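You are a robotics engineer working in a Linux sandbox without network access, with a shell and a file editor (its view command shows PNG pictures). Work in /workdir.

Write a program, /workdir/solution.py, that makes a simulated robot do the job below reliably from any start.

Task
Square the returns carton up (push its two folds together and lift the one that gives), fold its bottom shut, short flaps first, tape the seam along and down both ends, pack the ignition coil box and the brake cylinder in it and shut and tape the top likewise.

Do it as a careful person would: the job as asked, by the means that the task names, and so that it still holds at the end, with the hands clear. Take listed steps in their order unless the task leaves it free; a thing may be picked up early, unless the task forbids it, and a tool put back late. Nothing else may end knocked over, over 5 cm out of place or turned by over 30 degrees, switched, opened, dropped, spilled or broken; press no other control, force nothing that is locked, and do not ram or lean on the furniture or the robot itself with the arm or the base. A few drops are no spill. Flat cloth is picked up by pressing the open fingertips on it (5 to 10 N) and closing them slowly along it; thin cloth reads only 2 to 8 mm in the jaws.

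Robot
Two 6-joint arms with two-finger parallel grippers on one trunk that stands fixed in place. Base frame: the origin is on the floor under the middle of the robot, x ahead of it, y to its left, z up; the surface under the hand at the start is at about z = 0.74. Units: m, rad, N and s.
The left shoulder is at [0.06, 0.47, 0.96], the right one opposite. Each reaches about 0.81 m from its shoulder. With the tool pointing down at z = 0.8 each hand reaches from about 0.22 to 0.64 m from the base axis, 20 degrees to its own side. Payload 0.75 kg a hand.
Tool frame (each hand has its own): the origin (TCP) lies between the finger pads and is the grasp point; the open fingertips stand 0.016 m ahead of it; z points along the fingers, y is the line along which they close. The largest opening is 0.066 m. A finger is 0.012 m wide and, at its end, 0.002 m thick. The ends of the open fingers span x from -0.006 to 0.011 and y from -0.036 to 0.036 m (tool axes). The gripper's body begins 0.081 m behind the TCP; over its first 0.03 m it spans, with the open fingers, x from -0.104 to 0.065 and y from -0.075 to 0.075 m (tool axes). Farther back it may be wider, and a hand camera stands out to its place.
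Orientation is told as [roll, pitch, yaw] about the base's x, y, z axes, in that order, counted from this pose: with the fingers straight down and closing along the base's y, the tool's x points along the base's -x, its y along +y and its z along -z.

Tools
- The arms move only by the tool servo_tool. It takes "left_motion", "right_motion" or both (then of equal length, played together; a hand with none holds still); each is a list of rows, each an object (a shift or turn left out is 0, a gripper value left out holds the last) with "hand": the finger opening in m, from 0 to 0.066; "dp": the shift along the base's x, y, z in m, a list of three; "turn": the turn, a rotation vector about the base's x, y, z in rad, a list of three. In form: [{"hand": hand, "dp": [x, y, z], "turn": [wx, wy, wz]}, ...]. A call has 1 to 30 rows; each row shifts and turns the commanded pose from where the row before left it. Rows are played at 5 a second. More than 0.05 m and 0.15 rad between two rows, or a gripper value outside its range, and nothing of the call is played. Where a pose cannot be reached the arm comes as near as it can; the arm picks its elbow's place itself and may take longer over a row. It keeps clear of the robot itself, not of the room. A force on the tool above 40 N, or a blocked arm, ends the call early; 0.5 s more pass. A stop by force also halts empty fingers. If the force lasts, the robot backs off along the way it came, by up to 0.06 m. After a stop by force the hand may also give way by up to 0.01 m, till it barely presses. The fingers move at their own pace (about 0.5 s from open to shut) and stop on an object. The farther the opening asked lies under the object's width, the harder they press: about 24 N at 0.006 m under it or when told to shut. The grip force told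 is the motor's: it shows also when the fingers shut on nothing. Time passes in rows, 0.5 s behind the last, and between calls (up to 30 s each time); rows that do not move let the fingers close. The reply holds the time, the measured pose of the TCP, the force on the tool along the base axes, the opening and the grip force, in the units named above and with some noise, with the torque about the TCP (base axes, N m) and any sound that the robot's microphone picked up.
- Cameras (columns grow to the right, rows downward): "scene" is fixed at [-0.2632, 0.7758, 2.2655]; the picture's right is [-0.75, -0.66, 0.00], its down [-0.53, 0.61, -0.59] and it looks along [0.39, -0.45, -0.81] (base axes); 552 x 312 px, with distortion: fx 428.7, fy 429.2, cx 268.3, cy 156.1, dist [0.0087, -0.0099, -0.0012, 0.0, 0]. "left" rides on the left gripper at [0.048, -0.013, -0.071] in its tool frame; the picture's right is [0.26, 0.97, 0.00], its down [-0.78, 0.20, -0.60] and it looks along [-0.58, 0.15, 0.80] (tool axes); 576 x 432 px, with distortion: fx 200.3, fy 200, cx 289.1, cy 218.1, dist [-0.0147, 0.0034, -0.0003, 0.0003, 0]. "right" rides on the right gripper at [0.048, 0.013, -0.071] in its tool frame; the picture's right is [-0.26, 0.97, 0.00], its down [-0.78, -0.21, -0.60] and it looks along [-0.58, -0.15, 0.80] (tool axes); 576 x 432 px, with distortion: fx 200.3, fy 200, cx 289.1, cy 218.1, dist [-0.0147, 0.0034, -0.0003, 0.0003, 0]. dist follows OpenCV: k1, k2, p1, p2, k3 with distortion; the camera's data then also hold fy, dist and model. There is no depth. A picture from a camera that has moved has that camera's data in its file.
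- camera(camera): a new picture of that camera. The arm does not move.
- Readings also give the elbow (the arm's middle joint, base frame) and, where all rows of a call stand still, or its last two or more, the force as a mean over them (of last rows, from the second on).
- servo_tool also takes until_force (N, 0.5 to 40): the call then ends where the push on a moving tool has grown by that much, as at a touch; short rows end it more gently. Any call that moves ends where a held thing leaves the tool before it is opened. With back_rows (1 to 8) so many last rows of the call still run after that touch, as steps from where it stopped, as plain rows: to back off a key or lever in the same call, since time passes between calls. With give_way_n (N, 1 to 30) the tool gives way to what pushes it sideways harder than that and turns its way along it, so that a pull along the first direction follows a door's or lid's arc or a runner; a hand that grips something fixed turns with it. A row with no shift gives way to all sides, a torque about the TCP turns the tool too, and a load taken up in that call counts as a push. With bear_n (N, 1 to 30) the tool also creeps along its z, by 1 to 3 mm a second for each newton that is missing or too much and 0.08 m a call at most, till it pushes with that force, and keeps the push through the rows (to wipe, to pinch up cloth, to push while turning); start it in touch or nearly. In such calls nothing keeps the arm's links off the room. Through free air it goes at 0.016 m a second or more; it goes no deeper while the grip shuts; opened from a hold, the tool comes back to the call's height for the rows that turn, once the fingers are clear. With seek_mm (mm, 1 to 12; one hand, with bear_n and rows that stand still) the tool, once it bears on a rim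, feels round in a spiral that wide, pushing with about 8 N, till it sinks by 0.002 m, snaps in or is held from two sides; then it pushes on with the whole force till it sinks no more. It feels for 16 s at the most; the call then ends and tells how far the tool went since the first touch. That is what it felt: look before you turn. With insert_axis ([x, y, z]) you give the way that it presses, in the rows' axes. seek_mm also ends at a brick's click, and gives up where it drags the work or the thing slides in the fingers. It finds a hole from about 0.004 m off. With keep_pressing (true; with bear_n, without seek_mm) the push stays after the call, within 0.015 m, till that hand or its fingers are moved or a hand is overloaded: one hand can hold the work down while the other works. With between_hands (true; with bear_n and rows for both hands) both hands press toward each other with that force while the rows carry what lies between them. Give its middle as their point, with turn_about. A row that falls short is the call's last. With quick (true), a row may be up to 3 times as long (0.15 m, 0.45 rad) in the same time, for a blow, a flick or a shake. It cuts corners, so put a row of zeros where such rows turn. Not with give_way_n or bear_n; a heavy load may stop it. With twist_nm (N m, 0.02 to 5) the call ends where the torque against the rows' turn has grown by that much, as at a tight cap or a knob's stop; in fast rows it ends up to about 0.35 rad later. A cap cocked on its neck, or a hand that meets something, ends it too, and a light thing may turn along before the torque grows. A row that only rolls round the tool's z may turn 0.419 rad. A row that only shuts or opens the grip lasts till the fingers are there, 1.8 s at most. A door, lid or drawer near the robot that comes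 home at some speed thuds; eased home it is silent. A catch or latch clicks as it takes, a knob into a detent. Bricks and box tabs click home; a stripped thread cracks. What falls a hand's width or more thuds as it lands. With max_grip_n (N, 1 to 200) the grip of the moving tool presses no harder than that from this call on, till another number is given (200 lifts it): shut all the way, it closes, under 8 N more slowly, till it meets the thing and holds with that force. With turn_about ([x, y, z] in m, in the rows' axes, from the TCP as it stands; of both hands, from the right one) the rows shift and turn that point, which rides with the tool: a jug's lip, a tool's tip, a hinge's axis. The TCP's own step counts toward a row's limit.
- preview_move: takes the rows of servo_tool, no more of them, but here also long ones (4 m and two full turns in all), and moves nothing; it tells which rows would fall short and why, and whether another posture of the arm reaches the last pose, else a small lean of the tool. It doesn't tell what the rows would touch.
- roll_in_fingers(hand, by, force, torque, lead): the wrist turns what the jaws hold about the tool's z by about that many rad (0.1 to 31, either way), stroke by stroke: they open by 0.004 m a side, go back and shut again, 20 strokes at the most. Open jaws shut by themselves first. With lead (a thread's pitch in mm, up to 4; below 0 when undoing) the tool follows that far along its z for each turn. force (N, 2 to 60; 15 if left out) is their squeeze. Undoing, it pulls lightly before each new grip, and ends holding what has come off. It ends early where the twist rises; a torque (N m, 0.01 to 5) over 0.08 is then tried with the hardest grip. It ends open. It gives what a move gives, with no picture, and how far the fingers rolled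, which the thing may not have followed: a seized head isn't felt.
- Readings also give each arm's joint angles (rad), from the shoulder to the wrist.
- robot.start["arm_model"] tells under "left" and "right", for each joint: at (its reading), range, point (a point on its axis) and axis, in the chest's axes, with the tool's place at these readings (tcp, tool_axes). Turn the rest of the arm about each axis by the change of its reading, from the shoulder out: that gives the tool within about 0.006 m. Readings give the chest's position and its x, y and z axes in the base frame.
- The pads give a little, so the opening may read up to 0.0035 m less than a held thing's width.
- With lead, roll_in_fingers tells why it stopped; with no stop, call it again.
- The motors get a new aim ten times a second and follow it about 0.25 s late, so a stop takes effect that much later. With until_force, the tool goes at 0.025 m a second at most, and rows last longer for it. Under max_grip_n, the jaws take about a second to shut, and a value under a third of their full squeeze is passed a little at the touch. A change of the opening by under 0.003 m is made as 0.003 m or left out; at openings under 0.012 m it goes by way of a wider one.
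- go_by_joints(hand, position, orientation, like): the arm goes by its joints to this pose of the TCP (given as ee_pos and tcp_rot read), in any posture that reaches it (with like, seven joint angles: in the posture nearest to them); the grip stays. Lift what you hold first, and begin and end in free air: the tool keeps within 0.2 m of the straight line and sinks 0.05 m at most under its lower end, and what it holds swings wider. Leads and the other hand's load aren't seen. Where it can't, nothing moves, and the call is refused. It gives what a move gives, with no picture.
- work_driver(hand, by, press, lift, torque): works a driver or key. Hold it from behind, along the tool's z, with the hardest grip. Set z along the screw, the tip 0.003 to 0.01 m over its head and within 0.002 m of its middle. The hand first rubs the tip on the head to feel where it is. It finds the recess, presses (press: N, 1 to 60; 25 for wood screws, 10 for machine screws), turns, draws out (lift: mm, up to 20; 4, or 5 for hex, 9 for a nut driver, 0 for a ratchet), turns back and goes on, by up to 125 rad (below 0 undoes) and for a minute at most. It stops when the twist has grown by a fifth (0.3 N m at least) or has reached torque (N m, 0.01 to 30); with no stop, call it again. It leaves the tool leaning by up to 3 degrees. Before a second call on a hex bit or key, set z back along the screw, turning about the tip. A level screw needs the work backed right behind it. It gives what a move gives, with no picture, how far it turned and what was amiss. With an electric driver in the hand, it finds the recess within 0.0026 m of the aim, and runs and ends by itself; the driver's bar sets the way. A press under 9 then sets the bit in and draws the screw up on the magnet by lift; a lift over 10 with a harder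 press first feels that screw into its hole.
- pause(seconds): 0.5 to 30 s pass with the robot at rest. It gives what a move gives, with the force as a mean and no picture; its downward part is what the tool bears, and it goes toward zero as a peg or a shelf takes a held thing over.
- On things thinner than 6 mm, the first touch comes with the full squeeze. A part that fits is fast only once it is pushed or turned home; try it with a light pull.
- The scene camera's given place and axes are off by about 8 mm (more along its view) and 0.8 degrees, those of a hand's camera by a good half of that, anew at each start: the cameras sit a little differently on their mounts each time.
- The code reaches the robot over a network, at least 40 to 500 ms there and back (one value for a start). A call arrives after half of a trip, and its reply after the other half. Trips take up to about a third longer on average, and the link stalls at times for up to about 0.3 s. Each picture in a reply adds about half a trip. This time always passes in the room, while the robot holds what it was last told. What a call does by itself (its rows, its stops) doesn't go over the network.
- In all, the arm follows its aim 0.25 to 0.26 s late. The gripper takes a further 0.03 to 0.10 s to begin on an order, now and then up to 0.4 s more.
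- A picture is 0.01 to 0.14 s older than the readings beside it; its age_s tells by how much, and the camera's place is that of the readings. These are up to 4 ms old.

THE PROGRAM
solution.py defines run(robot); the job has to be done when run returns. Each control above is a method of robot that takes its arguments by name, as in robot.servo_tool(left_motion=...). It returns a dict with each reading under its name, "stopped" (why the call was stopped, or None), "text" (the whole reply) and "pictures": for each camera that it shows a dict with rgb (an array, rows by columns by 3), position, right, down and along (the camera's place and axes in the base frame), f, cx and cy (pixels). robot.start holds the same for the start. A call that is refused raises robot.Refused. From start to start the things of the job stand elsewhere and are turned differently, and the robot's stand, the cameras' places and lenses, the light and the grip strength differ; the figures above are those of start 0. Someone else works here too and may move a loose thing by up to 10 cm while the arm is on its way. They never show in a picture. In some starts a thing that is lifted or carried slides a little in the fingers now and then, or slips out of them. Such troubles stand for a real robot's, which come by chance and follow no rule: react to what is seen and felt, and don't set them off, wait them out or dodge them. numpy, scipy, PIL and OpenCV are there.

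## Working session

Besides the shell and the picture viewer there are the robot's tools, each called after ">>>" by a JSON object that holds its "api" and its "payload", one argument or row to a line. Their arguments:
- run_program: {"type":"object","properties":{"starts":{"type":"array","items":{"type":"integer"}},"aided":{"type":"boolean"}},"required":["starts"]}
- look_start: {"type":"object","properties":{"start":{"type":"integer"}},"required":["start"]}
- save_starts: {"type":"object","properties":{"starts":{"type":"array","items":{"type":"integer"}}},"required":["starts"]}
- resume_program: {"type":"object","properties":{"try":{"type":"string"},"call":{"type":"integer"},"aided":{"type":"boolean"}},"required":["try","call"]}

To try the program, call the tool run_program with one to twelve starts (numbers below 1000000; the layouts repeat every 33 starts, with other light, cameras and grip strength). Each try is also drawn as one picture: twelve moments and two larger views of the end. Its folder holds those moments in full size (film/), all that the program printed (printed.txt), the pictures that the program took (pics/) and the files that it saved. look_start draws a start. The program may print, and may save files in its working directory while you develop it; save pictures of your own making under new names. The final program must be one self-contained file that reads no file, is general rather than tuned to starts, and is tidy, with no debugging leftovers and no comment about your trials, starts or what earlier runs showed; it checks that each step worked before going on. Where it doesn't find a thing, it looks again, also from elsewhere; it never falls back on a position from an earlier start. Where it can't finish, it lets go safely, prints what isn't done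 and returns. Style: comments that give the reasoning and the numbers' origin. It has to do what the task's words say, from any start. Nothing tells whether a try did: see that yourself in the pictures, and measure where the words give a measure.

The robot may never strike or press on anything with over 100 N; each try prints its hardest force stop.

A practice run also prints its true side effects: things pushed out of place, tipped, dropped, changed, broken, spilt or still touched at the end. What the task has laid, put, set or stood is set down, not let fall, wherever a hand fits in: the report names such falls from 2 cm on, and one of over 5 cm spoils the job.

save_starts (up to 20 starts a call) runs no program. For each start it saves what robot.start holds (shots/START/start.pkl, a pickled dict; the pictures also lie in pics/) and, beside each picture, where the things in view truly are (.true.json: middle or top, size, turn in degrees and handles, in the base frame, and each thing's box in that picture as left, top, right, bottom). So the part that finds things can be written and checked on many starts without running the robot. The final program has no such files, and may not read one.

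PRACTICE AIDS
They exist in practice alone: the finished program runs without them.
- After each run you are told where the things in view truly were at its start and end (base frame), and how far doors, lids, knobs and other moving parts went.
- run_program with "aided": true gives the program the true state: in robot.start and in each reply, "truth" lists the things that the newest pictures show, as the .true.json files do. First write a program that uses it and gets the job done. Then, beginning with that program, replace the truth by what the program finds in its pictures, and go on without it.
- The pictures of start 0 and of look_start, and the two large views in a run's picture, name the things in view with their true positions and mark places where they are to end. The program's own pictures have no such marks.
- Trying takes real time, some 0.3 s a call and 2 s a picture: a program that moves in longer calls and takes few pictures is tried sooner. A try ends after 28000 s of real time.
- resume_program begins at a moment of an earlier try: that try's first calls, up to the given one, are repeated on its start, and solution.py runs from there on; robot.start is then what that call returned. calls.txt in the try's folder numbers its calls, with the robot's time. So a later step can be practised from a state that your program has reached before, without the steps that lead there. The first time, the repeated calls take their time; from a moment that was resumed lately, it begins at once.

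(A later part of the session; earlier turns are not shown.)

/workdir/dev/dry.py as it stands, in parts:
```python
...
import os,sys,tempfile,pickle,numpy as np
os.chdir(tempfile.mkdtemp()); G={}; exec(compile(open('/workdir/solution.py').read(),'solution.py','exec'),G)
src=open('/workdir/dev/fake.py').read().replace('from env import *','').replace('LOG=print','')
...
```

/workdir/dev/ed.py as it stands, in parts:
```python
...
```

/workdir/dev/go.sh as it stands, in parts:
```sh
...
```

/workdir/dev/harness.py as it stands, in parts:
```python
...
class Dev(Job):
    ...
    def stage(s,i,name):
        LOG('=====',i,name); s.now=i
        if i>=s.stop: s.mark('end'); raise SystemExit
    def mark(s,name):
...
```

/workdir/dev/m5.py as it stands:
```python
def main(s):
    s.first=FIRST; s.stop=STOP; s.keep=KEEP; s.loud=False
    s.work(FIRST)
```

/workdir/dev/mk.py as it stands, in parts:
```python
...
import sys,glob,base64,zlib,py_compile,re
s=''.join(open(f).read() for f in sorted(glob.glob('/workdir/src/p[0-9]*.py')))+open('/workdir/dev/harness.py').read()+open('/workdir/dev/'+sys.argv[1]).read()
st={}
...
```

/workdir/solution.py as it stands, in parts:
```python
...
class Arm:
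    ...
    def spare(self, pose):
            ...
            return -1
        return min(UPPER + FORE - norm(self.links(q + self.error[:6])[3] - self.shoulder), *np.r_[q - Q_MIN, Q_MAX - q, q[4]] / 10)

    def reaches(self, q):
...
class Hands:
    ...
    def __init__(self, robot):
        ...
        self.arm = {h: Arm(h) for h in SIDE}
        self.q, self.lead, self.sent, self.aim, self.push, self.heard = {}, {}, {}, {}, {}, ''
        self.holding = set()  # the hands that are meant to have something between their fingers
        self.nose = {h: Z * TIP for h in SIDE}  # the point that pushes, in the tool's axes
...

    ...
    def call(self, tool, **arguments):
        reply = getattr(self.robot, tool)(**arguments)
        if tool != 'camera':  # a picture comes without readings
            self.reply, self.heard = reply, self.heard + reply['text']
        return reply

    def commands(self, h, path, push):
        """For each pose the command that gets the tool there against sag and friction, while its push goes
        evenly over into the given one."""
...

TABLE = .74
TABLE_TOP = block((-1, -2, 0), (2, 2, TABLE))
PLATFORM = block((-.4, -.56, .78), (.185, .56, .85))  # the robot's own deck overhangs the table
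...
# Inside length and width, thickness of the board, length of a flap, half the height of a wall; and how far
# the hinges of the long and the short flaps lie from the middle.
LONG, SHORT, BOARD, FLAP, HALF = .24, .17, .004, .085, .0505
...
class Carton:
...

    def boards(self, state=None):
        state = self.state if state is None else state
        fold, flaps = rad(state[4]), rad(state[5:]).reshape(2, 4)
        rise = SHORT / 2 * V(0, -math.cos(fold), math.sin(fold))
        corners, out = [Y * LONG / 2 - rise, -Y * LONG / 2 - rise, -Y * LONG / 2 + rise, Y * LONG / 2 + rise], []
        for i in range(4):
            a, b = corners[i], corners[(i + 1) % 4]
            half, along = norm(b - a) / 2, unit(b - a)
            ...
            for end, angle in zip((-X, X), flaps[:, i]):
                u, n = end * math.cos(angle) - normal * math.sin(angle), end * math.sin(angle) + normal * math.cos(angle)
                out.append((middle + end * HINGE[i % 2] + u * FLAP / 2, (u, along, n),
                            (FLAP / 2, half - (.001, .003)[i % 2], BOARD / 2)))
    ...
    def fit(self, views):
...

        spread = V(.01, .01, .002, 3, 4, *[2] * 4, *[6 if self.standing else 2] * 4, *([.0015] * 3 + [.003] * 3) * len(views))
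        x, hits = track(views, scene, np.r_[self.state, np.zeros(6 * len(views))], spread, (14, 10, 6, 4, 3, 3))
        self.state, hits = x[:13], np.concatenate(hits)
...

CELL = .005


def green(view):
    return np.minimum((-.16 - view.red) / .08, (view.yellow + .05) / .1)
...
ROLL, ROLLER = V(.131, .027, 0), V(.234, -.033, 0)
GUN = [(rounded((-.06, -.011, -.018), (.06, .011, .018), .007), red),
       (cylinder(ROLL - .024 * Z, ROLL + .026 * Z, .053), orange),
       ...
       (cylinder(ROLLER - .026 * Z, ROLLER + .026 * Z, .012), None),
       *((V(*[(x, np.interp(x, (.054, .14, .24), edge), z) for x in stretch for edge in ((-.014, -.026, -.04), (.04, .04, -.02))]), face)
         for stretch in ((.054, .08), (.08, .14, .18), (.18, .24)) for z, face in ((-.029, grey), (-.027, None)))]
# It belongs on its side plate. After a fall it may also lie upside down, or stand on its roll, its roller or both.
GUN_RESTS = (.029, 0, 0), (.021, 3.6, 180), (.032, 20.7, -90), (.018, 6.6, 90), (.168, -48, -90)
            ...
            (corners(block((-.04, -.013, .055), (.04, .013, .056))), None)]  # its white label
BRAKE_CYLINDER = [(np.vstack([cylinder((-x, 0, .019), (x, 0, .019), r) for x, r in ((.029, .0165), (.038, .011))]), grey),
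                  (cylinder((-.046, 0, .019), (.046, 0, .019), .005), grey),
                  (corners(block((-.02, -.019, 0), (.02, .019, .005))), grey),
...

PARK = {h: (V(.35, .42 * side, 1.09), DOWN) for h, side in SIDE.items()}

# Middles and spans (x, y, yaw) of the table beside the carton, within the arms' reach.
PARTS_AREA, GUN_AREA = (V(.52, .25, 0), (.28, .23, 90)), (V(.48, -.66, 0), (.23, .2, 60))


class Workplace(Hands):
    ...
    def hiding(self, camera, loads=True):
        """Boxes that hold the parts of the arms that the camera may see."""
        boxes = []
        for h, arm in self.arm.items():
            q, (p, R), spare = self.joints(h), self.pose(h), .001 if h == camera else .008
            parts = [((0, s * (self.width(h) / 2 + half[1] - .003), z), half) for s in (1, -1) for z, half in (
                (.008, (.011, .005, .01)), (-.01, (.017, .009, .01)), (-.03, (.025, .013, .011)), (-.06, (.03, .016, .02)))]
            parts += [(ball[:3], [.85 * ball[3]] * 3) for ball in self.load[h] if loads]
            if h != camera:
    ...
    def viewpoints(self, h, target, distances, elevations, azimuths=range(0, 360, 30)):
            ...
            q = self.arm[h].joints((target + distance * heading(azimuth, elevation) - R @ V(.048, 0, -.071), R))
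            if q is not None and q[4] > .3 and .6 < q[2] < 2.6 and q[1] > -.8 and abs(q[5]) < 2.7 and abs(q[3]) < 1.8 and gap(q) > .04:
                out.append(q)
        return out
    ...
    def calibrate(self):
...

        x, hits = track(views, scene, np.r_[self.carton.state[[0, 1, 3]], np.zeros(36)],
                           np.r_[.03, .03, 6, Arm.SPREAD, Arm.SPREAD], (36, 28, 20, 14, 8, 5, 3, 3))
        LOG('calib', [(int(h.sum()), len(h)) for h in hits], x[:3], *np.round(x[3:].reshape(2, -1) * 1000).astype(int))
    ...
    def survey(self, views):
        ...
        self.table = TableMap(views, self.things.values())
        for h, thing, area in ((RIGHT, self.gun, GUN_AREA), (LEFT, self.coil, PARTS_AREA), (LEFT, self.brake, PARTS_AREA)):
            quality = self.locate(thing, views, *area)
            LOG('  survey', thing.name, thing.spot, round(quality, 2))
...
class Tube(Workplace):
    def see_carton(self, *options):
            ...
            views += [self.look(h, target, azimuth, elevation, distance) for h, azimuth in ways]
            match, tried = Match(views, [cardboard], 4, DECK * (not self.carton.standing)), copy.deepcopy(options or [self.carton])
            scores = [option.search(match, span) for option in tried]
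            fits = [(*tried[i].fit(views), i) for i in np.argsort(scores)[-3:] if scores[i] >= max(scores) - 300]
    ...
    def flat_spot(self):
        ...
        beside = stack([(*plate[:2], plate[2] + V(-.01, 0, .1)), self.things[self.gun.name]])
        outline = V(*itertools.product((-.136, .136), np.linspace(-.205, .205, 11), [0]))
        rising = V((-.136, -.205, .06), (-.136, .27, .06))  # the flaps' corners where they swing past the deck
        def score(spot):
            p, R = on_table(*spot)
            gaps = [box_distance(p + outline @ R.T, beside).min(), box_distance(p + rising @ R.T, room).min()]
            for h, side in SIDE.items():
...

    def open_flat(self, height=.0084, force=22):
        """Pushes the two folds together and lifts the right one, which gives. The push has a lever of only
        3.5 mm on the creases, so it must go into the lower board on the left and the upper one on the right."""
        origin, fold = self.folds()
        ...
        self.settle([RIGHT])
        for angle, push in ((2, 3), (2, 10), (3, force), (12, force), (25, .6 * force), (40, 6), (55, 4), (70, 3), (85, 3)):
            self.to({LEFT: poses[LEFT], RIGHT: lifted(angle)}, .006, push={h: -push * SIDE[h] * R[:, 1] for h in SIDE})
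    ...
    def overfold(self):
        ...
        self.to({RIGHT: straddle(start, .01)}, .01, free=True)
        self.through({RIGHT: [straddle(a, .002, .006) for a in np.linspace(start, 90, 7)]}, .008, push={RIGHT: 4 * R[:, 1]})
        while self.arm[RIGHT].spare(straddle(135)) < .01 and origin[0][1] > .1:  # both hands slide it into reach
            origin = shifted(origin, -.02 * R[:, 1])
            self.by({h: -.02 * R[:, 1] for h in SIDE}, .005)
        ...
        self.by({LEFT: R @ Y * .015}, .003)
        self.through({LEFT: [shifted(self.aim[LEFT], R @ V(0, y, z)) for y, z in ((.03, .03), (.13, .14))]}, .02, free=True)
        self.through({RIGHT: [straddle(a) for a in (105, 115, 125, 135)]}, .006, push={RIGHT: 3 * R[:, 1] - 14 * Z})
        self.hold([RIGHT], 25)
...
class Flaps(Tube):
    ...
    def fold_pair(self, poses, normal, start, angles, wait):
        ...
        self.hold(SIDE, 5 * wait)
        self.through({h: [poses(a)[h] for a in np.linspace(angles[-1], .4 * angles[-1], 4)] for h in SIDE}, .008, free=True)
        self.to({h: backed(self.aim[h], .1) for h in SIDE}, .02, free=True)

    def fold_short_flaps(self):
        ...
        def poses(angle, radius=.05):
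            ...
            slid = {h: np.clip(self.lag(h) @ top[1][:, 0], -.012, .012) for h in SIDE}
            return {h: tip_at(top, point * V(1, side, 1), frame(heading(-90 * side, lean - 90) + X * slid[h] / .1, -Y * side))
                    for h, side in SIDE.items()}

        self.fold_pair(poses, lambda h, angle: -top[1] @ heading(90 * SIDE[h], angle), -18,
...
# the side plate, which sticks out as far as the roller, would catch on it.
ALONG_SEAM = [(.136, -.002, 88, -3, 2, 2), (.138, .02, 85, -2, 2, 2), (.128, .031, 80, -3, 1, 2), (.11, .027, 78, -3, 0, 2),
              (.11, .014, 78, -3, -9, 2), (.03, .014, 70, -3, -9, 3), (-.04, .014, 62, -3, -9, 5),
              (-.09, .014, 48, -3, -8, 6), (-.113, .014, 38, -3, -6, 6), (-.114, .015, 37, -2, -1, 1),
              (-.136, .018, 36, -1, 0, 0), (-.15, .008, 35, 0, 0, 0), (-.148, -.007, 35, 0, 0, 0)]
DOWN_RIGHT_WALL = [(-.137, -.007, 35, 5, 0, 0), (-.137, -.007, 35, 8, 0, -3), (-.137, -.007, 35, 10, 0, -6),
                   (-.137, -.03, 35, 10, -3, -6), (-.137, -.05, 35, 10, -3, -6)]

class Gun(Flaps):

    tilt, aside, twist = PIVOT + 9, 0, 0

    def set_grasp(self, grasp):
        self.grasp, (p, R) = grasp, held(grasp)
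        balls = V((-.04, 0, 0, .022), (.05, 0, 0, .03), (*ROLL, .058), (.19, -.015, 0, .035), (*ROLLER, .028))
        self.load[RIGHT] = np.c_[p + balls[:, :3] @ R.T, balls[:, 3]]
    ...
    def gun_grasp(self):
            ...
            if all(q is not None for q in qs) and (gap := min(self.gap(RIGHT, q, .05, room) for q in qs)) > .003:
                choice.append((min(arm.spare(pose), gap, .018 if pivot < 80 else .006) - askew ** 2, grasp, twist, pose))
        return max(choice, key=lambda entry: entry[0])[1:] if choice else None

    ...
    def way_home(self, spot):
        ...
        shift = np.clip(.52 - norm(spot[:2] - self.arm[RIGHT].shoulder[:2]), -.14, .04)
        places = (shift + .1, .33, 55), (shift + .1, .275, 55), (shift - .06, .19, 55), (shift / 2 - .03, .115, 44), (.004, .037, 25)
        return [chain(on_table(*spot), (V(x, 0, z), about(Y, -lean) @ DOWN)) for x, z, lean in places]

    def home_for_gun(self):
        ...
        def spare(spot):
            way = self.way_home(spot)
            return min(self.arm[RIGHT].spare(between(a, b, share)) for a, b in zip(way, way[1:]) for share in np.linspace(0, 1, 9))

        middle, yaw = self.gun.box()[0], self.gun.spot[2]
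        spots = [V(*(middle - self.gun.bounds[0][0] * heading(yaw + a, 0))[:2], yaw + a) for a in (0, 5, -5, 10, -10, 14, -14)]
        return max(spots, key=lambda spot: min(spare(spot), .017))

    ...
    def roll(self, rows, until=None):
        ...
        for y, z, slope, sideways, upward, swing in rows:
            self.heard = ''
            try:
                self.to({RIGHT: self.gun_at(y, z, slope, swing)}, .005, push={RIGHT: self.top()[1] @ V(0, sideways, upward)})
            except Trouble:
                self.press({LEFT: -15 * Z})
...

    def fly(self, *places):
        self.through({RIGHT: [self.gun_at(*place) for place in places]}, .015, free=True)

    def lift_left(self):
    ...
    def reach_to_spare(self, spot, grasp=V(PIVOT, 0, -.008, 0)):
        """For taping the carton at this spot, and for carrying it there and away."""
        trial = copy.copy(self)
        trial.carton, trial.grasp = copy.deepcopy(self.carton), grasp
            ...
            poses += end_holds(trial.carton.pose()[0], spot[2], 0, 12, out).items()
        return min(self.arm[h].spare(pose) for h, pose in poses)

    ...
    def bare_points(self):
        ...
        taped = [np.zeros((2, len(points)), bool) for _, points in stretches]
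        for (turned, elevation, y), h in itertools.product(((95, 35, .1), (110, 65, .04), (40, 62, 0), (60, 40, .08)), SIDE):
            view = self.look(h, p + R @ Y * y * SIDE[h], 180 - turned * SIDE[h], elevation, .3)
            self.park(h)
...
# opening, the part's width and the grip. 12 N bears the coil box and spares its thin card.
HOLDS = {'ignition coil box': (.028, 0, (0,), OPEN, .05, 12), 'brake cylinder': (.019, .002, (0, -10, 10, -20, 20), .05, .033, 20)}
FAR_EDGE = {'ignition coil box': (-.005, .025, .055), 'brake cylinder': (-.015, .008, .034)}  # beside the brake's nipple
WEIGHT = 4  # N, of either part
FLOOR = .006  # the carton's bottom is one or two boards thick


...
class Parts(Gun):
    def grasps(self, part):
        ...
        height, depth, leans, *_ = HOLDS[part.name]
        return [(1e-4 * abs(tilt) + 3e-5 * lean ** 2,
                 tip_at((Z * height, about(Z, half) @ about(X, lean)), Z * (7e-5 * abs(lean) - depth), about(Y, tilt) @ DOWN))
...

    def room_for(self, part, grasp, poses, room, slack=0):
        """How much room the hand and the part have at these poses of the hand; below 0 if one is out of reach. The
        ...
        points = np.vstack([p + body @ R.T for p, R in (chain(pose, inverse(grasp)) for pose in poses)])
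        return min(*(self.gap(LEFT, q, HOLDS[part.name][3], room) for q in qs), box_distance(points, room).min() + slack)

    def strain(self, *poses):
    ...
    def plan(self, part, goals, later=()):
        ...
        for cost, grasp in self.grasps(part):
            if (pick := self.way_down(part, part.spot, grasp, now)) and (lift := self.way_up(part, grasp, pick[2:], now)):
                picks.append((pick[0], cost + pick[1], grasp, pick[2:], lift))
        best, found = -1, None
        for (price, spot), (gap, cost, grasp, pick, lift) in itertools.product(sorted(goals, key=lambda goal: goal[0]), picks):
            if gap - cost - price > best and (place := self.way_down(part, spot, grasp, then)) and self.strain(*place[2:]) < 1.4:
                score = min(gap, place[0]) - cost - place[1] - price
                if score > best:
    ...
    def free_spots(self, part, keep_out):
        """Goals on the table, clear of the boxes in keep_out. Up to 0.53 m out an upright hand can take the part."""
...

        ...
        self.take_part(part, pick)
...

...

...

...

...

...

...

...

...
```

```bash
cd /workdir/dev; cp -r ../src ../old/src_107b; cat > e.py <<'EOF'
from ed import *
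f='/workdir/'+P[1]; s=open(f).read()
open(f,'w').write('''"""Squares a flat carton, shuts and tapes its bottom, packs two parts in it, and shuts and tapes its top.

The hands' readings are some degrees off and there is no force sensor. So the arms are first calibrated on the flat
carton, models of the things are then fitted to the hand cameras' pictures, and pushes are made by commanding beyond
what is touched, by as much as the soft joints bend under the wanted force. Every step looks before it acts and
again afterwards, and is repeated till the pictures show it done.

The classes build on each other: Hands moves the tools, Workplace finds things and clear ways, Tube squares and
carries the carton, Flaps folds, Gun tapes, Parts packs, and Job puts the steps in order.

Lengths are in m and forces in N. Joint angles and rotation vectors are in rad, all other angles in degrees.
"""
'''+s)
sub(P[1],'''        return min(UPPER + FORE - norm(self.links(q + self.error[:6])[3] - self.shoulder), *np.r_[q - Q_MIN, Q_MAX - q, q[4]] / 10)
''','''        wrist = self.links(q + self.error[:6])[3]
        return min(UPPER + FORE - norm(wrist - self.shoulder), *np.r_[q - Q_MIN, Q_MAX - q, q[4]] / 10)
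''')
sub(P[1],'''        reply = getattr(self.robot, tool)(**arguments)
''','''        try:
            reply = getattr(self.robot, tool)(**arguments)
        except self.robot.Refused as refusal:
            for h in SIDE:
                self.take_over(h)
            raise Trouble(f'a call was refused ({refusal})') from None
''')
sub(P[1],'''        self.q, self.lead, self.sent, self.aim, self.push, self.heard = {}, {}, {}, {}, {}, ''
''','''        self.aim, self.q, self.sent = {}, {}, {}  # q are the aim's joint angles
        self.lead, self.push = {}, {}  # how far the joints are led against friction; the force that is wanted
        self.heard = ''  # the replies' texts, which tell of sounds
''')
sub(P[2],'''                u, n = end * math.cos(angle) - normal * math.sin(angle), end * math.sin(angle) + normal * math.cos(angle)
''','''                u = end * math.cos(angle) - normal * math.sin(angle)
                n = end * math.sin(angle) + normal * math.cos(angle)
''')
sub(P[2],'''        spread = V(.01, .01, .002, 3, 4, *[2] * 4, *[6 if self.standing else 2] * 4, *([.0015] * 3 + [.003] * 3) * len(views))
''','''        cameras = ([.0015] * 3 + [.003] * 3) * len(views)
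        spread = V(.01, .01, .002, 3, 4, *[2] * 4, *[6 if self.standing else 2] * 4, *cameras)
''')
sub(P[2],'''    def boards(self, state=None):
''','''    def boards(self, state=None):
        """The twelve walls and flaps, as boxes."""
''')
sub(P[2],'''        corners, out = [Y * LONG / 2 - rise,''','''        folds, out = [Y * LONG / 2 - rise,''')
sub(P[2],"a, b = corners[i], corners[(i + 1) % 4]","a, b = folds[i], folds[(i + 1) % 4]")
sub(P[2],'''TABLE = .74
''','''TABLE = .74  # the height of its top
''')
sub(P[2],'''# the hinges of the long and the short flaps lie from the middle.''','''# the hinges of the long and the short flaps lie from the middle. All are measured in pictures.''')
sub(P[3],'''CELL = .005


def green(view):''','''CELL = .005  # of the table's map


# Each colour is 1 or more where a pixel surely has it and -1 or less where it surely has not. The limits lie between
# the hues of the thing and of what is seen next to it (see View).
def green(view):''')
sub(P[3],'''       *((V(*[(x, np.interp(x, (.054, .14, .24), edge), z) for x in stretch for edge in ((-.014, -.026, -.04), (.04, .04, -.02))]), face)
         for stretch in ((.054, .08), (.08, .14, .18), (.18, .24)) for z, face in ((-.029, grey), (-.027, None)))]
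''','''       *((V(*[(x, np.interp(x, (.054, .14, .24), edge), z) for x in stretch for edge in PLATE_EDGES]), face)
         for stretch in ((.054, .08), (.08, .14, .18), (.18, .24)) for z, face in ((-.029, grey), (-.027, None)))]
''')
sub(P[3],'''GUN = [(rounded(''','''PLATE_EDGES = (-.014, -.026, -.04), (.04, .04, -.02)
GUN = [(rounded(''')
sub(P[3],'''BRAKE_CYLINDER = [(np.vstack([cylinder((-x, 0, .019), (x, 0, .019), r) for x, r in ((.029, .0165), (.038, .011))]), grey),
''','''BARREL = np.vstack([cylinder((-x, 0, .019), (x, 0, .019), r) for x, r in ((.029, .0165), (.038, .011))])
BRAKE_CYLINDER = [(BARREL, grey),
''')
sub(P[4],'''            parts = [((0, s * (self.width(h) / 2 + half[1] - .003), z), half) for s in (1, -1) for z, half in (
                (.008, (.011, .005, .01)), (-.01, (.017, .009, .01)), (-.03, (.025, .013, .011)), (-.06, (.03, .016, .02)))]
''','''            parts = [((0, s * (self.width(h) / 2 + half[1] - .003), z), half) for s in (1, -1) for z, half in finger]
''')
sub(P[4],'''        boxes = []
        for h, arm in self.arm.items():
''','''        boxes, finger = [], [(.008, (.011, .005, .01)), (-.01, (.017, .009, .01)), (-.03, (.025, .013, .011)),
                             (-.06, (.03, .016, .02))]
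        for h, arm in self.arm.items():
''')
sub(P[4],'''            if q is not None and q[4] > .3 and .6 < q[2] < 2.6 and q[1] > -.8 and abs(q[5]) < 2.7 and abs(q[3]) < 1.8 and gap(q) > .04:
''','''            if q is not None and ((EASY[0] < q) & (q < EASY[1])).all() and gap(q) > .04:
''')
sub(P[4],'''for h, side in SIDE.items()}

# Middles''','''for h, side in SIDE.items()}
# Joint angles between these keep well off the stops and off a straight elbow or wrist.
EASY = V(-3.1, -.8, .6, -1.8, .3, -2.7), V(3.1, 1.3, 2.6, 1.8, 2.2, 2.7)

# Middles''')
sub(P[4],'''        for h, thing, area in ((RIGHT, self.gun, GUN_AREA), (LEFT, self.coil, PARTS_AREA), (LEFT, self.brake, PARTS_AREA)):
''','''        for thing in (self.gun, self.coil, self.brake):
            h, area = (RIGHT, GUN_AREA) if thing is self.gun else (LEFT, PARTS_AREA)
''')
sub(P[4],'''np.zeros(36)],
                           np.r_''','''np.zeros(36)],
                        np.r_''')
sub(P[5],'''            match, tried = Match(views, [cardboard], 4, DECK * (not self.carton.standing)), copy.deepcopy(options or [self.carton])
''','''            match = Match(views, [cardboard], 4, [] if self.carton.standing else DECK)
            tried = copy.deepcopy(options or [self.carton])
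''')
sub(P[5],'''    def open_flat(self, height=.0084, force=22):''','''    def open_flat(self, height):''')
sub(P[5],'''on the left and the upper one on the right."""''','''on the left and the upper one on the right,
        whose edge lies at this height. It eases off from 22 N as the tube rises and the lever grows."""''')
sub(P[5],"((2, 3), (2, 10), (3, force), (12, force), (25, .6 * force), (40, 6),","((2, 3), (2, 10), (3, 22), (12, 22), (25, 13.2), (40, 6),")
sub(P[5],'''        self.through({RIGHT: [straddle(a, .002, .006) for a in np.linspace(start, 90, 7)]}, .008, push={RIGHT: 4 * R[:, 1]})
''','''        self.through({RIGHT: [straddle(a, .002, .006) for a in np.linspace(start, 90, 7)]}, .008,
                     push={RIGHT: 4 * R[:, 1]})
''')
sub(P[5],'''        self.through({LEFT: [shifted(self.aim[LEFT], R @ V(0, y, z)) for y, z in ((.03, .03), (.13, .14))]}, .02, free=True)
''','''        away = [shifted(self.aim[LEFT], R @ V(0, y, z)) for y, z in ((.03, .03), (.13, .14))]
        self.through({LEFT: away}, .02, free=True)
''')
sub(P[5],"outline = V(*itertools.product((-.136","border = V(*itertools.product((-.136")
sub(P[5],"box_distance(p + outline @ R.T, beside)","box_distance(p + border @ R.T, beside)")
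sub(P[6],'''        self.through({h: [poses(a)[h] for a in np.linspace(angles[-1], .4 * angles[-1], 4)] for h in SIDE}, .008, free=True)
''','''        back = [poses(angle) for angle in np.linspace(angles[-1], .4 * angles[-1], 4)]
        self.through({h: [pair[h] for pair in back] for h in SIDE}, .008, free=True)
''')
sub(P[6],'''            return {h: tip_at(top, point * V(1, side, 1), frame(heading(-90 * side, lean - 90) + X * slid[h] / .1, -Y * side))
                    for h, side in SIDE.items()}
''','''            axes = {h: frame(heading(-90 * side, lean - 90) + X * slid[h] / .1, -Y * side) for h, side in SIDE.items()}
            return {h: tip_at(top, point * V(1, side, 1), axes[h]) for h, side in SIDE.items()}
''')
sub(P[7],'''ALONG_SEAM = [(.136, -.002, 88, -3, 2, 2), (.138, .02, 85, -2, 2, 2), (.128, .031, 80, -3, 1, 2), (.11, .027, 78, -3, 0, 2),
              (.11, .014, 78, -3, -9, 2), (.03, .014, 70, -3, -9, 3), (-.04, .014, 62, -3, -9, 5),
              (-.09, .014, 48, -3, -8, 6), (-.113, .014, 38, -3, -6, 6), (-.114, .015, 37, -2, -1, 1),
              (-.136, .018, 36, -1, 0, 0), (-.15, .008, 35, 0, 0, 0), (-.148, -.007, 35, 0, 0, 0)]
''','''ALONG_SEAM = [(.136, -.002, 88, -3, 2, 2), (.138, .02, 85, -2, 2, 2), (.128, .031, 80, -3, 1, 2),
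              (.11, .027, 78, -3, 0, 2), (.11, .014, 78, -3, -9, 2), (.03, .014, 70, -3, -9, 3),
              (-.04, .014, 62, -3, -9, 5), (-.09, .014, 48, -3, -8, 6), (-.113, .014, 38, -3, -6, 6),
              (-.114, .015, 37, -2, -1, 1), (-.136, .018, 36, -1, 0, 0), (-.15, .008, 35, 0, 0, 0),
              (-.148, -.007, 35, 0, 0, 0)]
''')
sub(P[7],'''                choice.append((min(arm.spare(pose), gap, .018 if pivot < 80 else .006) - askew ** 2, grasp, twist, pose))
''','''                score = min(arm.spare(pose), gap, .018 if pivot < 80 else .006) - askew ** 2
                choice.append((score, grasp, twist, pose))
''')
sub(P[7],'''        places = (shift + .1, .33, 55), (shift + .1, .275, 55), (shift - .06, .19, 55), (shift / 2 - .03, .115, 44), (.004, .037, 25)
''','''        places = [(shift + .1, .33, 55), (shift + .1, .275, 55), (shift - .06, .19, 55), (shift / 2 - .03, .115, 44),
                  (.004, .037, 25)]
''')
sub(P[7],'''            return min(self.arm[RIGHT].spare(between(a, b, share)) for a, b in zip(way, way[1:]) for share in np.linspace(0, 1, 9))
''','''            poses = [between(a, b, share) for a, b in zip(way, way[1:]) for share in np.linspace(0, 1, 9)]
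            return min(map(self.arm[RIGHT].spare, poses))
''')
sub(P[7],'''        middle, yaw = self.gun.box()[0], self.gun.spot[2]
        spots = [V(*(middle - self.gun.bounds[0][0] * heading(yaw + a, 0))[:2], yaw + a) for a in (0, 5, -5, 10, -10, 14, -14)]
''','''        middle, yaws = self.gun.box()[0], self.gun.spot[2] + V(0, 5, -5, 10, -10, 14, -14)
        spots = [V(*(middle - self.gun.bounds[0][0] * heading(yaw, 0))[:2], yaw) for yaw in yaws]
''')
sub(P[7],'''            self.heard = ''
            try:
                self.to({RIGHT: self.gun_at(y, z, slope, swing)}, .005, push={RIGHT: self.top()[1] @ V(0, sideways, upward)})
''','''            self.heard, push = '', self.top()[1] @ V(0, sideways, upward)
            try:
                self.to({RIGHT: self.gun_at(y, z, slope, swing)}, .005, push={RIGHT: push})
''')
span(P[7],"        trial = copy.copy(self)","        return min(self.arm[h].spare(pose) for h, pose in poses)",'''        there = copy.copy(self)
        there.carton, there.grasp = copy.deepcopy(self.carton), grasp
        there.carton.state[[0, 1, 3]] = spot
        rows = [*(UP_LEFT_WALL + HARDER), *ALONG_SEAM, *DOWN_RIGHT_WALL][::2]
        poses = [(RIGHT, there.gun_at(*row[:3], row[5])) for row in rows]
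        poses += [(RIGHT, there.gun_at(.16, -.04, 93)), (LEFT, there.on_seam(.08)), (LEFT, there.on_near_flap(.04))]
        for out in (0, .05):
            poses += end_holds(there.carton.pose()[0], spot[2], 0, 12, out).items()
''')
sub(P[7],'''        for (turned, elevation, y), h in itertools.product(((95, 35, .1), (110, 65, .04), (40, 62, 0), (60, 40, .08)), SIDE):
''','''        ways = (95, 35, .1), (110, 65, .04), (40, 62, 0), (60, 40, .08)
        for (turned, elevation, y), h in itertools.product(ways, SIDE):
''')
sub(P[7],'''    tilt, aside, twist = PIVOT + 9, 0, 0
''','''    tilt = PIVOT + 9  # how far the hand leans to pivot the gun
    aside = 0  # how far beside the seam the strip is aimed
    twist = 0  # by how much the gun is rolled in the hand, if it was taken standing on edge
''')
sub(P[7],'''    def set_grasp(self, grasp):
''','''    def set_grasp(self, grasp):
        """Notes the room that the gun takes up, the point that pushes, and its weight of 4.5 N."""
''')
sub(P[7],'''    def fly(self, *places):
''','''    def fly(self, *places):
        """Takes the roller through free air."""
''')
sub(P[8],'''HOLDS = {'ignition coil box': (.028, 0, (0,), OPEN, .05, 12), 'brake cylinder': (.019, .002, (0, -10, 10, -20, 20), .05, .033, 20)}
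FAR_EDGE = {'ignition coil box': (-.005, .025, .055), 'brake cylinder': (-.015, .008, .034)}  # beside the brake's nipple
''','''HOLDS = {'ignition coil box': (.028, 0, (0,), OPEN, .05, 12),
         'brake cylinder': (.019, .002, (0, -10, 10, -20, 20), .05, .033, 20)}
# Where to hook over the far upper edge; on the brake that is beside its nipple.
FAR_EDGE = {'ignition coil box': (-.005, .025, .055), 'brake cylinder': (-.015, .008, .034)}
''')
span(P[8],"        return [(1e-4 * abs(tilt) + 3e-5 * lean ** 2,","    def room_for(",'''        grasps = []
        for half, tilt, lean in itertools.product((0, 180), (0, -15, 15, -30, 30, -45, 45, -58, 58), leans):
            middle = Z * height, about(Z, half) @ about(X, lean)
            pose = tip_at(middle, Z * (7e-5 * abs(lean) - depth), about(Y, tilt) @ DOWN)
            grasps.append((1e-4 * abs(tilt) + 3e-5 * lean ** 2, pose))
        return grasps

''')
sub(P[8],'''        return min(*(self.gap(LEFT, q, HOLDS[part.name][3], room) for q in qs), box_distance(points, room).min() + slack)
''','''        gaps = [self.gap(LEFT, q, HOLDS[part.name][3], room) for q in qs]
        return min(*gaps, box_distance(points, room).min() + slack)
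''')
sub(P[8],'''            if (pick := self.way_down(part, part.spot, grasp, now)) and (lift := self.way_up(part, grasp, pick[2:], now)):
''','''            pick = self.way_down(part, part.spot, grasp, now)
            if pick and (lift := self.way_up(part, grasp, pick[2:], now)):
''')
sub(P[8],'''        best, found = -1, None
        for (price, spot), (gap, cost, grasp, pick, lift) in itertools.product(sorted(goals, key=lambda goal: goal[0]), picks):
            if gap - cost - price > best and (place := self.way_down(part, spot, grasp, then)) and self.strain(*place[2:]) < 1.4:
''','''        best, found, goals = -1, None, sorted(goals, key=lambda goal: goal[0])
        for (price, spot), (gap, cost, grasp, pick, lift) in itertools.product(goals, picks):
            place = gap - cost - price > best and self.way_down(part, spot, grasp, then)
            if place and self.strain(*place[2:]) < 1.4:
''')
sub(P[8],'''        pulls = [*itertools.product((.12, .08, .05), (0, 10, -10, 20, -20, 30, -30)), *itertools.product([.05], (45, -45))]
''','''        pulls = [*itertools.product((.12, .08, .05), (0, 10, -10, 20, -20, 30, -30)), (.05, 45), (.05, -45)]
''')
sub(P[8],'''            if thing is other or other.spot is None or self.in_carton(other.spot) or norm((other.spot - part.spot)[:2]) > .2:
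''','''            if thing is other or self.in_carton(other.spot) or norm((other.spot - part.spot)[:2]) > .2:
''')
sub(P[8],'''        """Goals on the table, clear of the boxes in keep_out. Up to 0.53 m out an upright hand can take the part."""''','''        """Goals on the table, clear of the boxes in keep_out. Up to 0.53 m out an upright hand can take the part, and
        at y = 0.36 it is just out of the left hand's way."""''')
sub(P[8],'''    def move_part(self, part, grasp, pick, lift, place, spot):
''','''    def move_part(self, part, grasp, pick, lift, place, spot):
        """Carries out a plan."""
''')
sub(P[9],'''        now = self.see_carton().state[[0, 1, 3]]
        return self.stands_at(spot, .03) and self.reach_to_spare(now) > self.reach_to_spare(spot) / 2 or self.carry(spot)
''','''        now = self.see_carton().state[[0, 1, 3]]
        if self.stands_at(spot, .03) and self.reach_to_spare(now) > self.reach_to_spare(spot) / 2:
            return True
        self.carry(spot)
''')
sub(P[9],'''        return self.long_flaps(0, -14, -27).mean() < next(limits) or self.fold_long_flaps(-1)
''','''        if self.long_flaps(0, -14, -27).mean() < next(limits):
            return True
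        self.fold_long_flaps(-1)
''')
sub(P[9],'''    def persist(self, step, *arguments, tries=5):
''','''    def persist(self, step, *arguments, tries=5):
        """Repeats the step till it finds its work done, but not once the same trouble has come three times."""
''')
sub(P[9],'''                LOG('!! TROUBLE', step.__name__, trouble)
''','''                LOG('!! TROUBLE', step.__name__, trouble)
                print(f'Backing off, since {trouble}.')
''')
sub(P[9],'''    def square_up(self, heights):
''','''    def square_up(self, heights):
        """Flat, it is brought to its spot and opened, at another height each time; once open, it is overfolded. The
        angles tried are where it may come to rest."""
''')
sub(P[9],'''    def long_flaps(self, *angles):
''','''    def long_flaps(self, *angles):
        """The upper long flaps' angles, fitted from each of these guesses."""
''')
sub(P[9],'''    def lay_strip(self):
''','''    def lay_strip(self):
        """Tacks the flaps and then tapes the seam. If the carton has slid out of reach, seal() has to begin anew."""
''')
span(P[9],"    def work(self, first=0):",None,'''    def work(self):
        """Whatever goes wrong, the gun is laid down and the hands are taken clear."""
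        steps = self.steps()
        for i, (_, step, arguments, tries) in enumerate(steps):
            if self.stage(i, _): continue
            try:
                self.persist(step, *arguments, tries=tries)
            except Exception as trouble:
                LOG('!! STOP', repr(trouble), traceback.format_exc()[-600:] * (type(trouble) is not GiveUp))
                print(f'Stopped, since {trouble}. Not done:', ', '.join(dict.fromkeys(entry[0] for entry in steps[i:])))
                self.retreat()
                break
        self.stage(len(steps), 'end')
        with contextlib.suppress(Trouble):
            if RIGHT in self.holding:
                self.put_gun_back()
        with contextlib.suppress(Trouble):
            self.park(*SIDE)


def run(robot):
    Job(robot).work()
''')
sub('dev/harness.py',"        LOG('=====',i,name); s.now=i\n","        if i<s.first: return True\n        LOG('=====',i,name); s.now=i\n")
sub('dev/m5.py',"s.work(FIRST)","s.work()")
EOF
python3 e.py; cat > final.py <<'EOF'
"""builds the clean solution.py"""
import glob,re,ast,py_compile
s=''.join(open(f).read() for f in sorted(glob.glob('/workdir/src/p[0-9]*.py')))
s=''.join(l for l in s.splitlines(True) if not re.match(r'\s*(LOG\(|TRACE\(|self\.model\(|self\.stage\(|if self\.stage\()',l))
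open('/workdir/solution.py','w').write(s); py_compile.compile('/workdir/solution.py',doraise=True)
for i,l in enumerate(s.split('\n'),1):
    if len(l)>120 or l!=l.rstrip() or re.search(r'LOG|TRACE|guntell|truth|pickle|open\(|trial|traceback',l): print(i,l)
tree=ast.parse(s); names={n.id for n in ast.walk(tree) if isinstance(n,ast.Name) and isinstance(n.ctx,ast.Load)}|{n.attr for n in ast.walk(tree) if isinstance(n,ast.Attribute) and isinstance(n.ctx,ast.Load)}
for n in ast.walk(tree):
    if isinstance(n,ast.FunctionDef):
        if n.name not in names and n.name not in('run','__init__'): print('unused function',n.name)
        used={x.id for x in ast.walk(n) if isinstance(x,ast.Name) and isinstance(x.ctx,ast.Load)}
        for x in ast.walk(n):
            v=x.id if isinstance(x,ast.Name) and isinstance(x.ctx,ast.Store) else x.arg if isinstance(x,ast.arg) else None
            if v and v not in used and v not in('_','self'): print('unused',v,'in',n.name)
    if isinstance(n,ast.Attribute) and isinstance(n.ctx,ast.Store) and n.attr not in names: print('unused attribute',n.attr)
    if isinstance(n,ast.alias) and (n.asname or n.name) not in names: print('unused import',n.name)
for n in tree.body:
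    if isinstance(n,ast.Assign):
        for x in ast.walk(n):
            if isinstance(x,ast.Name) and isinstance(x.ctx,ast.Store) and x.id not in names: print('unused constant',x.id)
print(len(s.split('\n')),'lines')
EOF
python3 final.py; cat dry.py; grep -n "spot = None" ../src/*.py
```

```text
unused found in bare_points
unused found in bare_points
2149 lines
"""dry.py: runs solution.py against the kinematic stand-in"""
import os,sys,tempfile,pickle,numpy as np
os.chdir(tempfile.mkdtemp()); G={}; exec(compile(open('/workdir/solution.py').read(),'solution.py','exec'),G)
src=open('/workdir/dev/fake.py').read().replace('from env import *','').replace('LOG=print','')
G['start']=lambda n: pickle.load(open('/workdir/shots/%d/start.pkl'%n,'rb')); exec(src,G)
f=G['Fake'](0)
if G['STATE']:
    import zlib,base64; d=pickle.loads(zlib.decompress(base64.b64decode(G['STATE']))); f.q=dict(d['q']); f.cmd=dict(d['sent']); f.start=dict(f.reply(),pictures=f.start['pictures'])
G['Carton'].search=lambda *a,**k:1000; G['Carton'].fit=lambda *a,**k:(200,0)
def _loc(s,v,near,span,*a,**k):
    if s.spot is None: s.spot=np.array({'tape gun':(.478,-.64,0),'ignition coil box':(.461,.373,14),'brake cylinder':(.409,.245,80)}[s.name],float)
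    return 1
G['Thing'].locate=_loc
G['track']=lambda views,scene,guess,spread,reaches:(guess,[np.ones(50,bool)]*len(views))
G['Hands'].touch=lambda *a,**k:None
G['TableMap'].leaflet=lambda s:np.array([.62,-.15,0])
def _see(s,*o):
    hands=[h for h in G['SIDE'] if h not in s.holding]; t=s.carton.pose()[0]+G['Z']*.04
    for h,az in [(h,180-50*G['SIDE'][h]) for h in hands]+[('left',75)]*(len(hands)==1): s.look(h,t,az,46,.34)
    s.park(*hands); return s.carton
G['Job'].flaps_shut=lambda s:s.long_flaps(54,90).min()>80
G['Tube'].see_carton=_see; G['Workplace'].still_there=lambda *a:None
G['Match'].best=lambda s,solids,x,*a:(x,1); G['Match'].covered=lambda *a:np.ones(500)
_tg=G['Gun'].bare_points; G['Gun'].bare_points=lambda s:_tg(s)*0
G['Parts'].see_packed=lambda s,p:[s.look(h,np.r_[s.carton.pose()[0][:2],.74],90*G['SIDE'][h],80,.36) for h in ('right','left')] and s.in_carton(p.spot)
def _tm(s,v,*a):
    s.points=np.array([.1,-1.05,.74])+.005*np.stack([*np.indices((180,330)),np.zeros((180,330))],-1); s.top=(s.points[...,1]<.43)&(s.points[...,0]>.17); s.cells=s.top*1
G['TableMap'].__init__=_tm
_r=G['Gun'].roll; G['Gun'].roll=lambda s,rows,until=None:_r(s,rows,until) or until=='rip'
_w=G['Hands'].width
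G['Hands'].width=lambda s,h:_w(s,h) or {'take_gun':.022,'take_part':.05 if 'part' in sys._getframe(1).f_locals and sys._getframe(1).f_locals['part'] is s.coil else .033}.get(sys._getframe(1).f_code.co_name,0)
_l=G['Hands'].lag
G['Hands'].lag=lambda s,h:_l(s,h)*(sys._getframe(1).f_code.co_name!='carry')
G['run'](f); L=open('log.txt').read().split('\n'); print('\n'.join(L[-int(sys.argv[1]) if len(sys.argv)>1 else -8:]),f.calls,'calls')
../src/p4_place.py:186:            thing.spot = None
../src/p7_gun.py:70:            self.gun.spot = None
```

```bash
cd /workdir/dev; cat > e.py <<'EOF'
from ed import *
sub(P[8],'''            if thing is other or self.in_carton(other.spot) or norm((other.spot - part.spot)[:2]) > .2:
''','''            near = other.spot is not None and norm((other.spot - part.spot)[:2]) < .2
            if thing is other or not near or self.in_carton(other.spot):
''')
sub('dev/dry.py',"if G['STATE']:","if G.get('STATE'):")
sub('dev/dry.py',"L=open('log.txt').read().split('\\n');","L=open('log.txt').read().split('\\n') if os.path.exists('log.txt') else [];")
EOF
python3 e.py; ./go.sh 0 99; python3 dry.py 400 2>&1 | grep -E 'TROUBLE|Error|calls|Stopped|Backing' ; python3 final.py; python3 dry.py 400 2>&1 | tail; python3 t_q.py | tail -3; sed -n '/^class Job/,$p' ../solution.py | sed -n '1,25p;150,215p'
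```

```text
 749 calls
unused found in bare_points
unused found in bare_points
2150 lines
 749 calls
  plan ignition coil box [0.34 0.24 0.  ] [ 0.3496  0.0125 -4.5223] 0.0135 [ 0.  0. -1.] [0.86 0.86 1.29]
low [0.34  0.24  0.874] [0.34  0.24  0.874]
ignition coil box [ 0.3457 -0.0373 -4.5223] [ 0.3496  0.0125 -4.5223]
class Job(Parts):
    """Each step looks at its work and either finds it done (True) or does the next thing to it."""

    def persist(self, step, *arguments, tries=5):
        """Repeats the step till it finds its work done, but not once the same trouble has come three times."""
        troubles = []
        for _ in range(tries):
            try:
                if step(*arguments):
                    return
            except Trouble as trouble:
                troubles.append(str(trouble))
                print(f'Backing off, since {trouble}.')
                self.retreat()
                if troubles.count(str(trouble)) == 3:
                    break
        raise GiveUp(troubles[-1] if troubles else 'it does not come out right')

    def get_bearings(self, leans):
        self.find_flat_carton(next(leans))
        self.survey(self.calibrate())
        return True

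    def middle_spot(self):
        """Where both arms reach all of the standing carton alike."""
            self.fetch_gun()
        self.park(LEFT)
        self.put_gun_back()

    def seal(self, strips):
        """Shuts and tapes the end that is up. A further strip is aimed a little to one side or the other, and after
        the second one a single point may stay unseen."""
        if RIGHT in self.holding:
            self.persist(self.return_gun)
        laid = next(strips)
        if self.carton.state[9:].min() > 80 and self.flaps_shut():
            if self.bare_points() <= (laid > 1):
                return True
        else:
            self.persist(self.crease_flaps, tries=6)
        self.aside = (0, -.005, .005)[laid % 3]
        self.persist(self.place_for_taping, self.taping_spot())
        self.persist(self.lay_strip, tries=12)
        with contextlib.suppress(GiveUp):  # a gun that has gone astray does not keep the carton from being finished
            self.persist(self.return_gun)

    def steps(self):
        """What is to be done, the step that does it, its arguments, and how often it may look and act."""
        return [('finding the things', self.get_bearings, [itertools.cycle((0, -15, 15))], 3),
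                ('making room beside the carton', self.clear_table, [self.coil], 7),
                ('making room beside the carton', self.clear_table, [self.brake], 7),
                ('squaring the carton', self.square_up, [itertools.cycle((.0084, .0074, .0094))], 12),
                ('standing it bottom up', self.stand_up, [0], 4),
                ('shutting and taping the bottom', self.seal, [itertools.count()], 5),
                ('turning it upright', self.stand_up, [90], 5),
                ('spreading the top flaps', self.spread_flaps, [itertools.count(-22, 6)], 4),
                ('packing the brake cylinder', self.pack, [self.brake, -.041, .05], 8),
                ('packing the ignition coil box', self.pack, [self.coil, .009, .016], 8),
                ('shutting and taping the top', self.seal, [itertools.count()], 5),
                ('putting the tape gun back', self.return_gun, [], 4)]

    def work(self):
        """Whatever goes wrong, the gun is laid down and the hands are taken clear."""
        steps = self.steps()
        for i, (_, step, arguments, tries) in enumerate(steps):
            try:
                self.persist(step, *arguments, tries=tries)
            except Exception as trouble:
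                print(f'Stopped, since {trouble}. Not done:', ', '.join(dict.fromkeys(entry[0] for entry in steps[i:])))
                self.retreat()
                break
        with contextlib.suppress(Trouble):
            if RIGHT in self.holding:
                self.put_gun_back()
        with contextlib.suppress(Trouble):
            self.park(*SIDE)


def run(robot):
    Job(robot).work()
```

```bash
cd /workdir; cp -r src old/src_108; cp solution.py old/final_108.py
```

```text
(no output)
```

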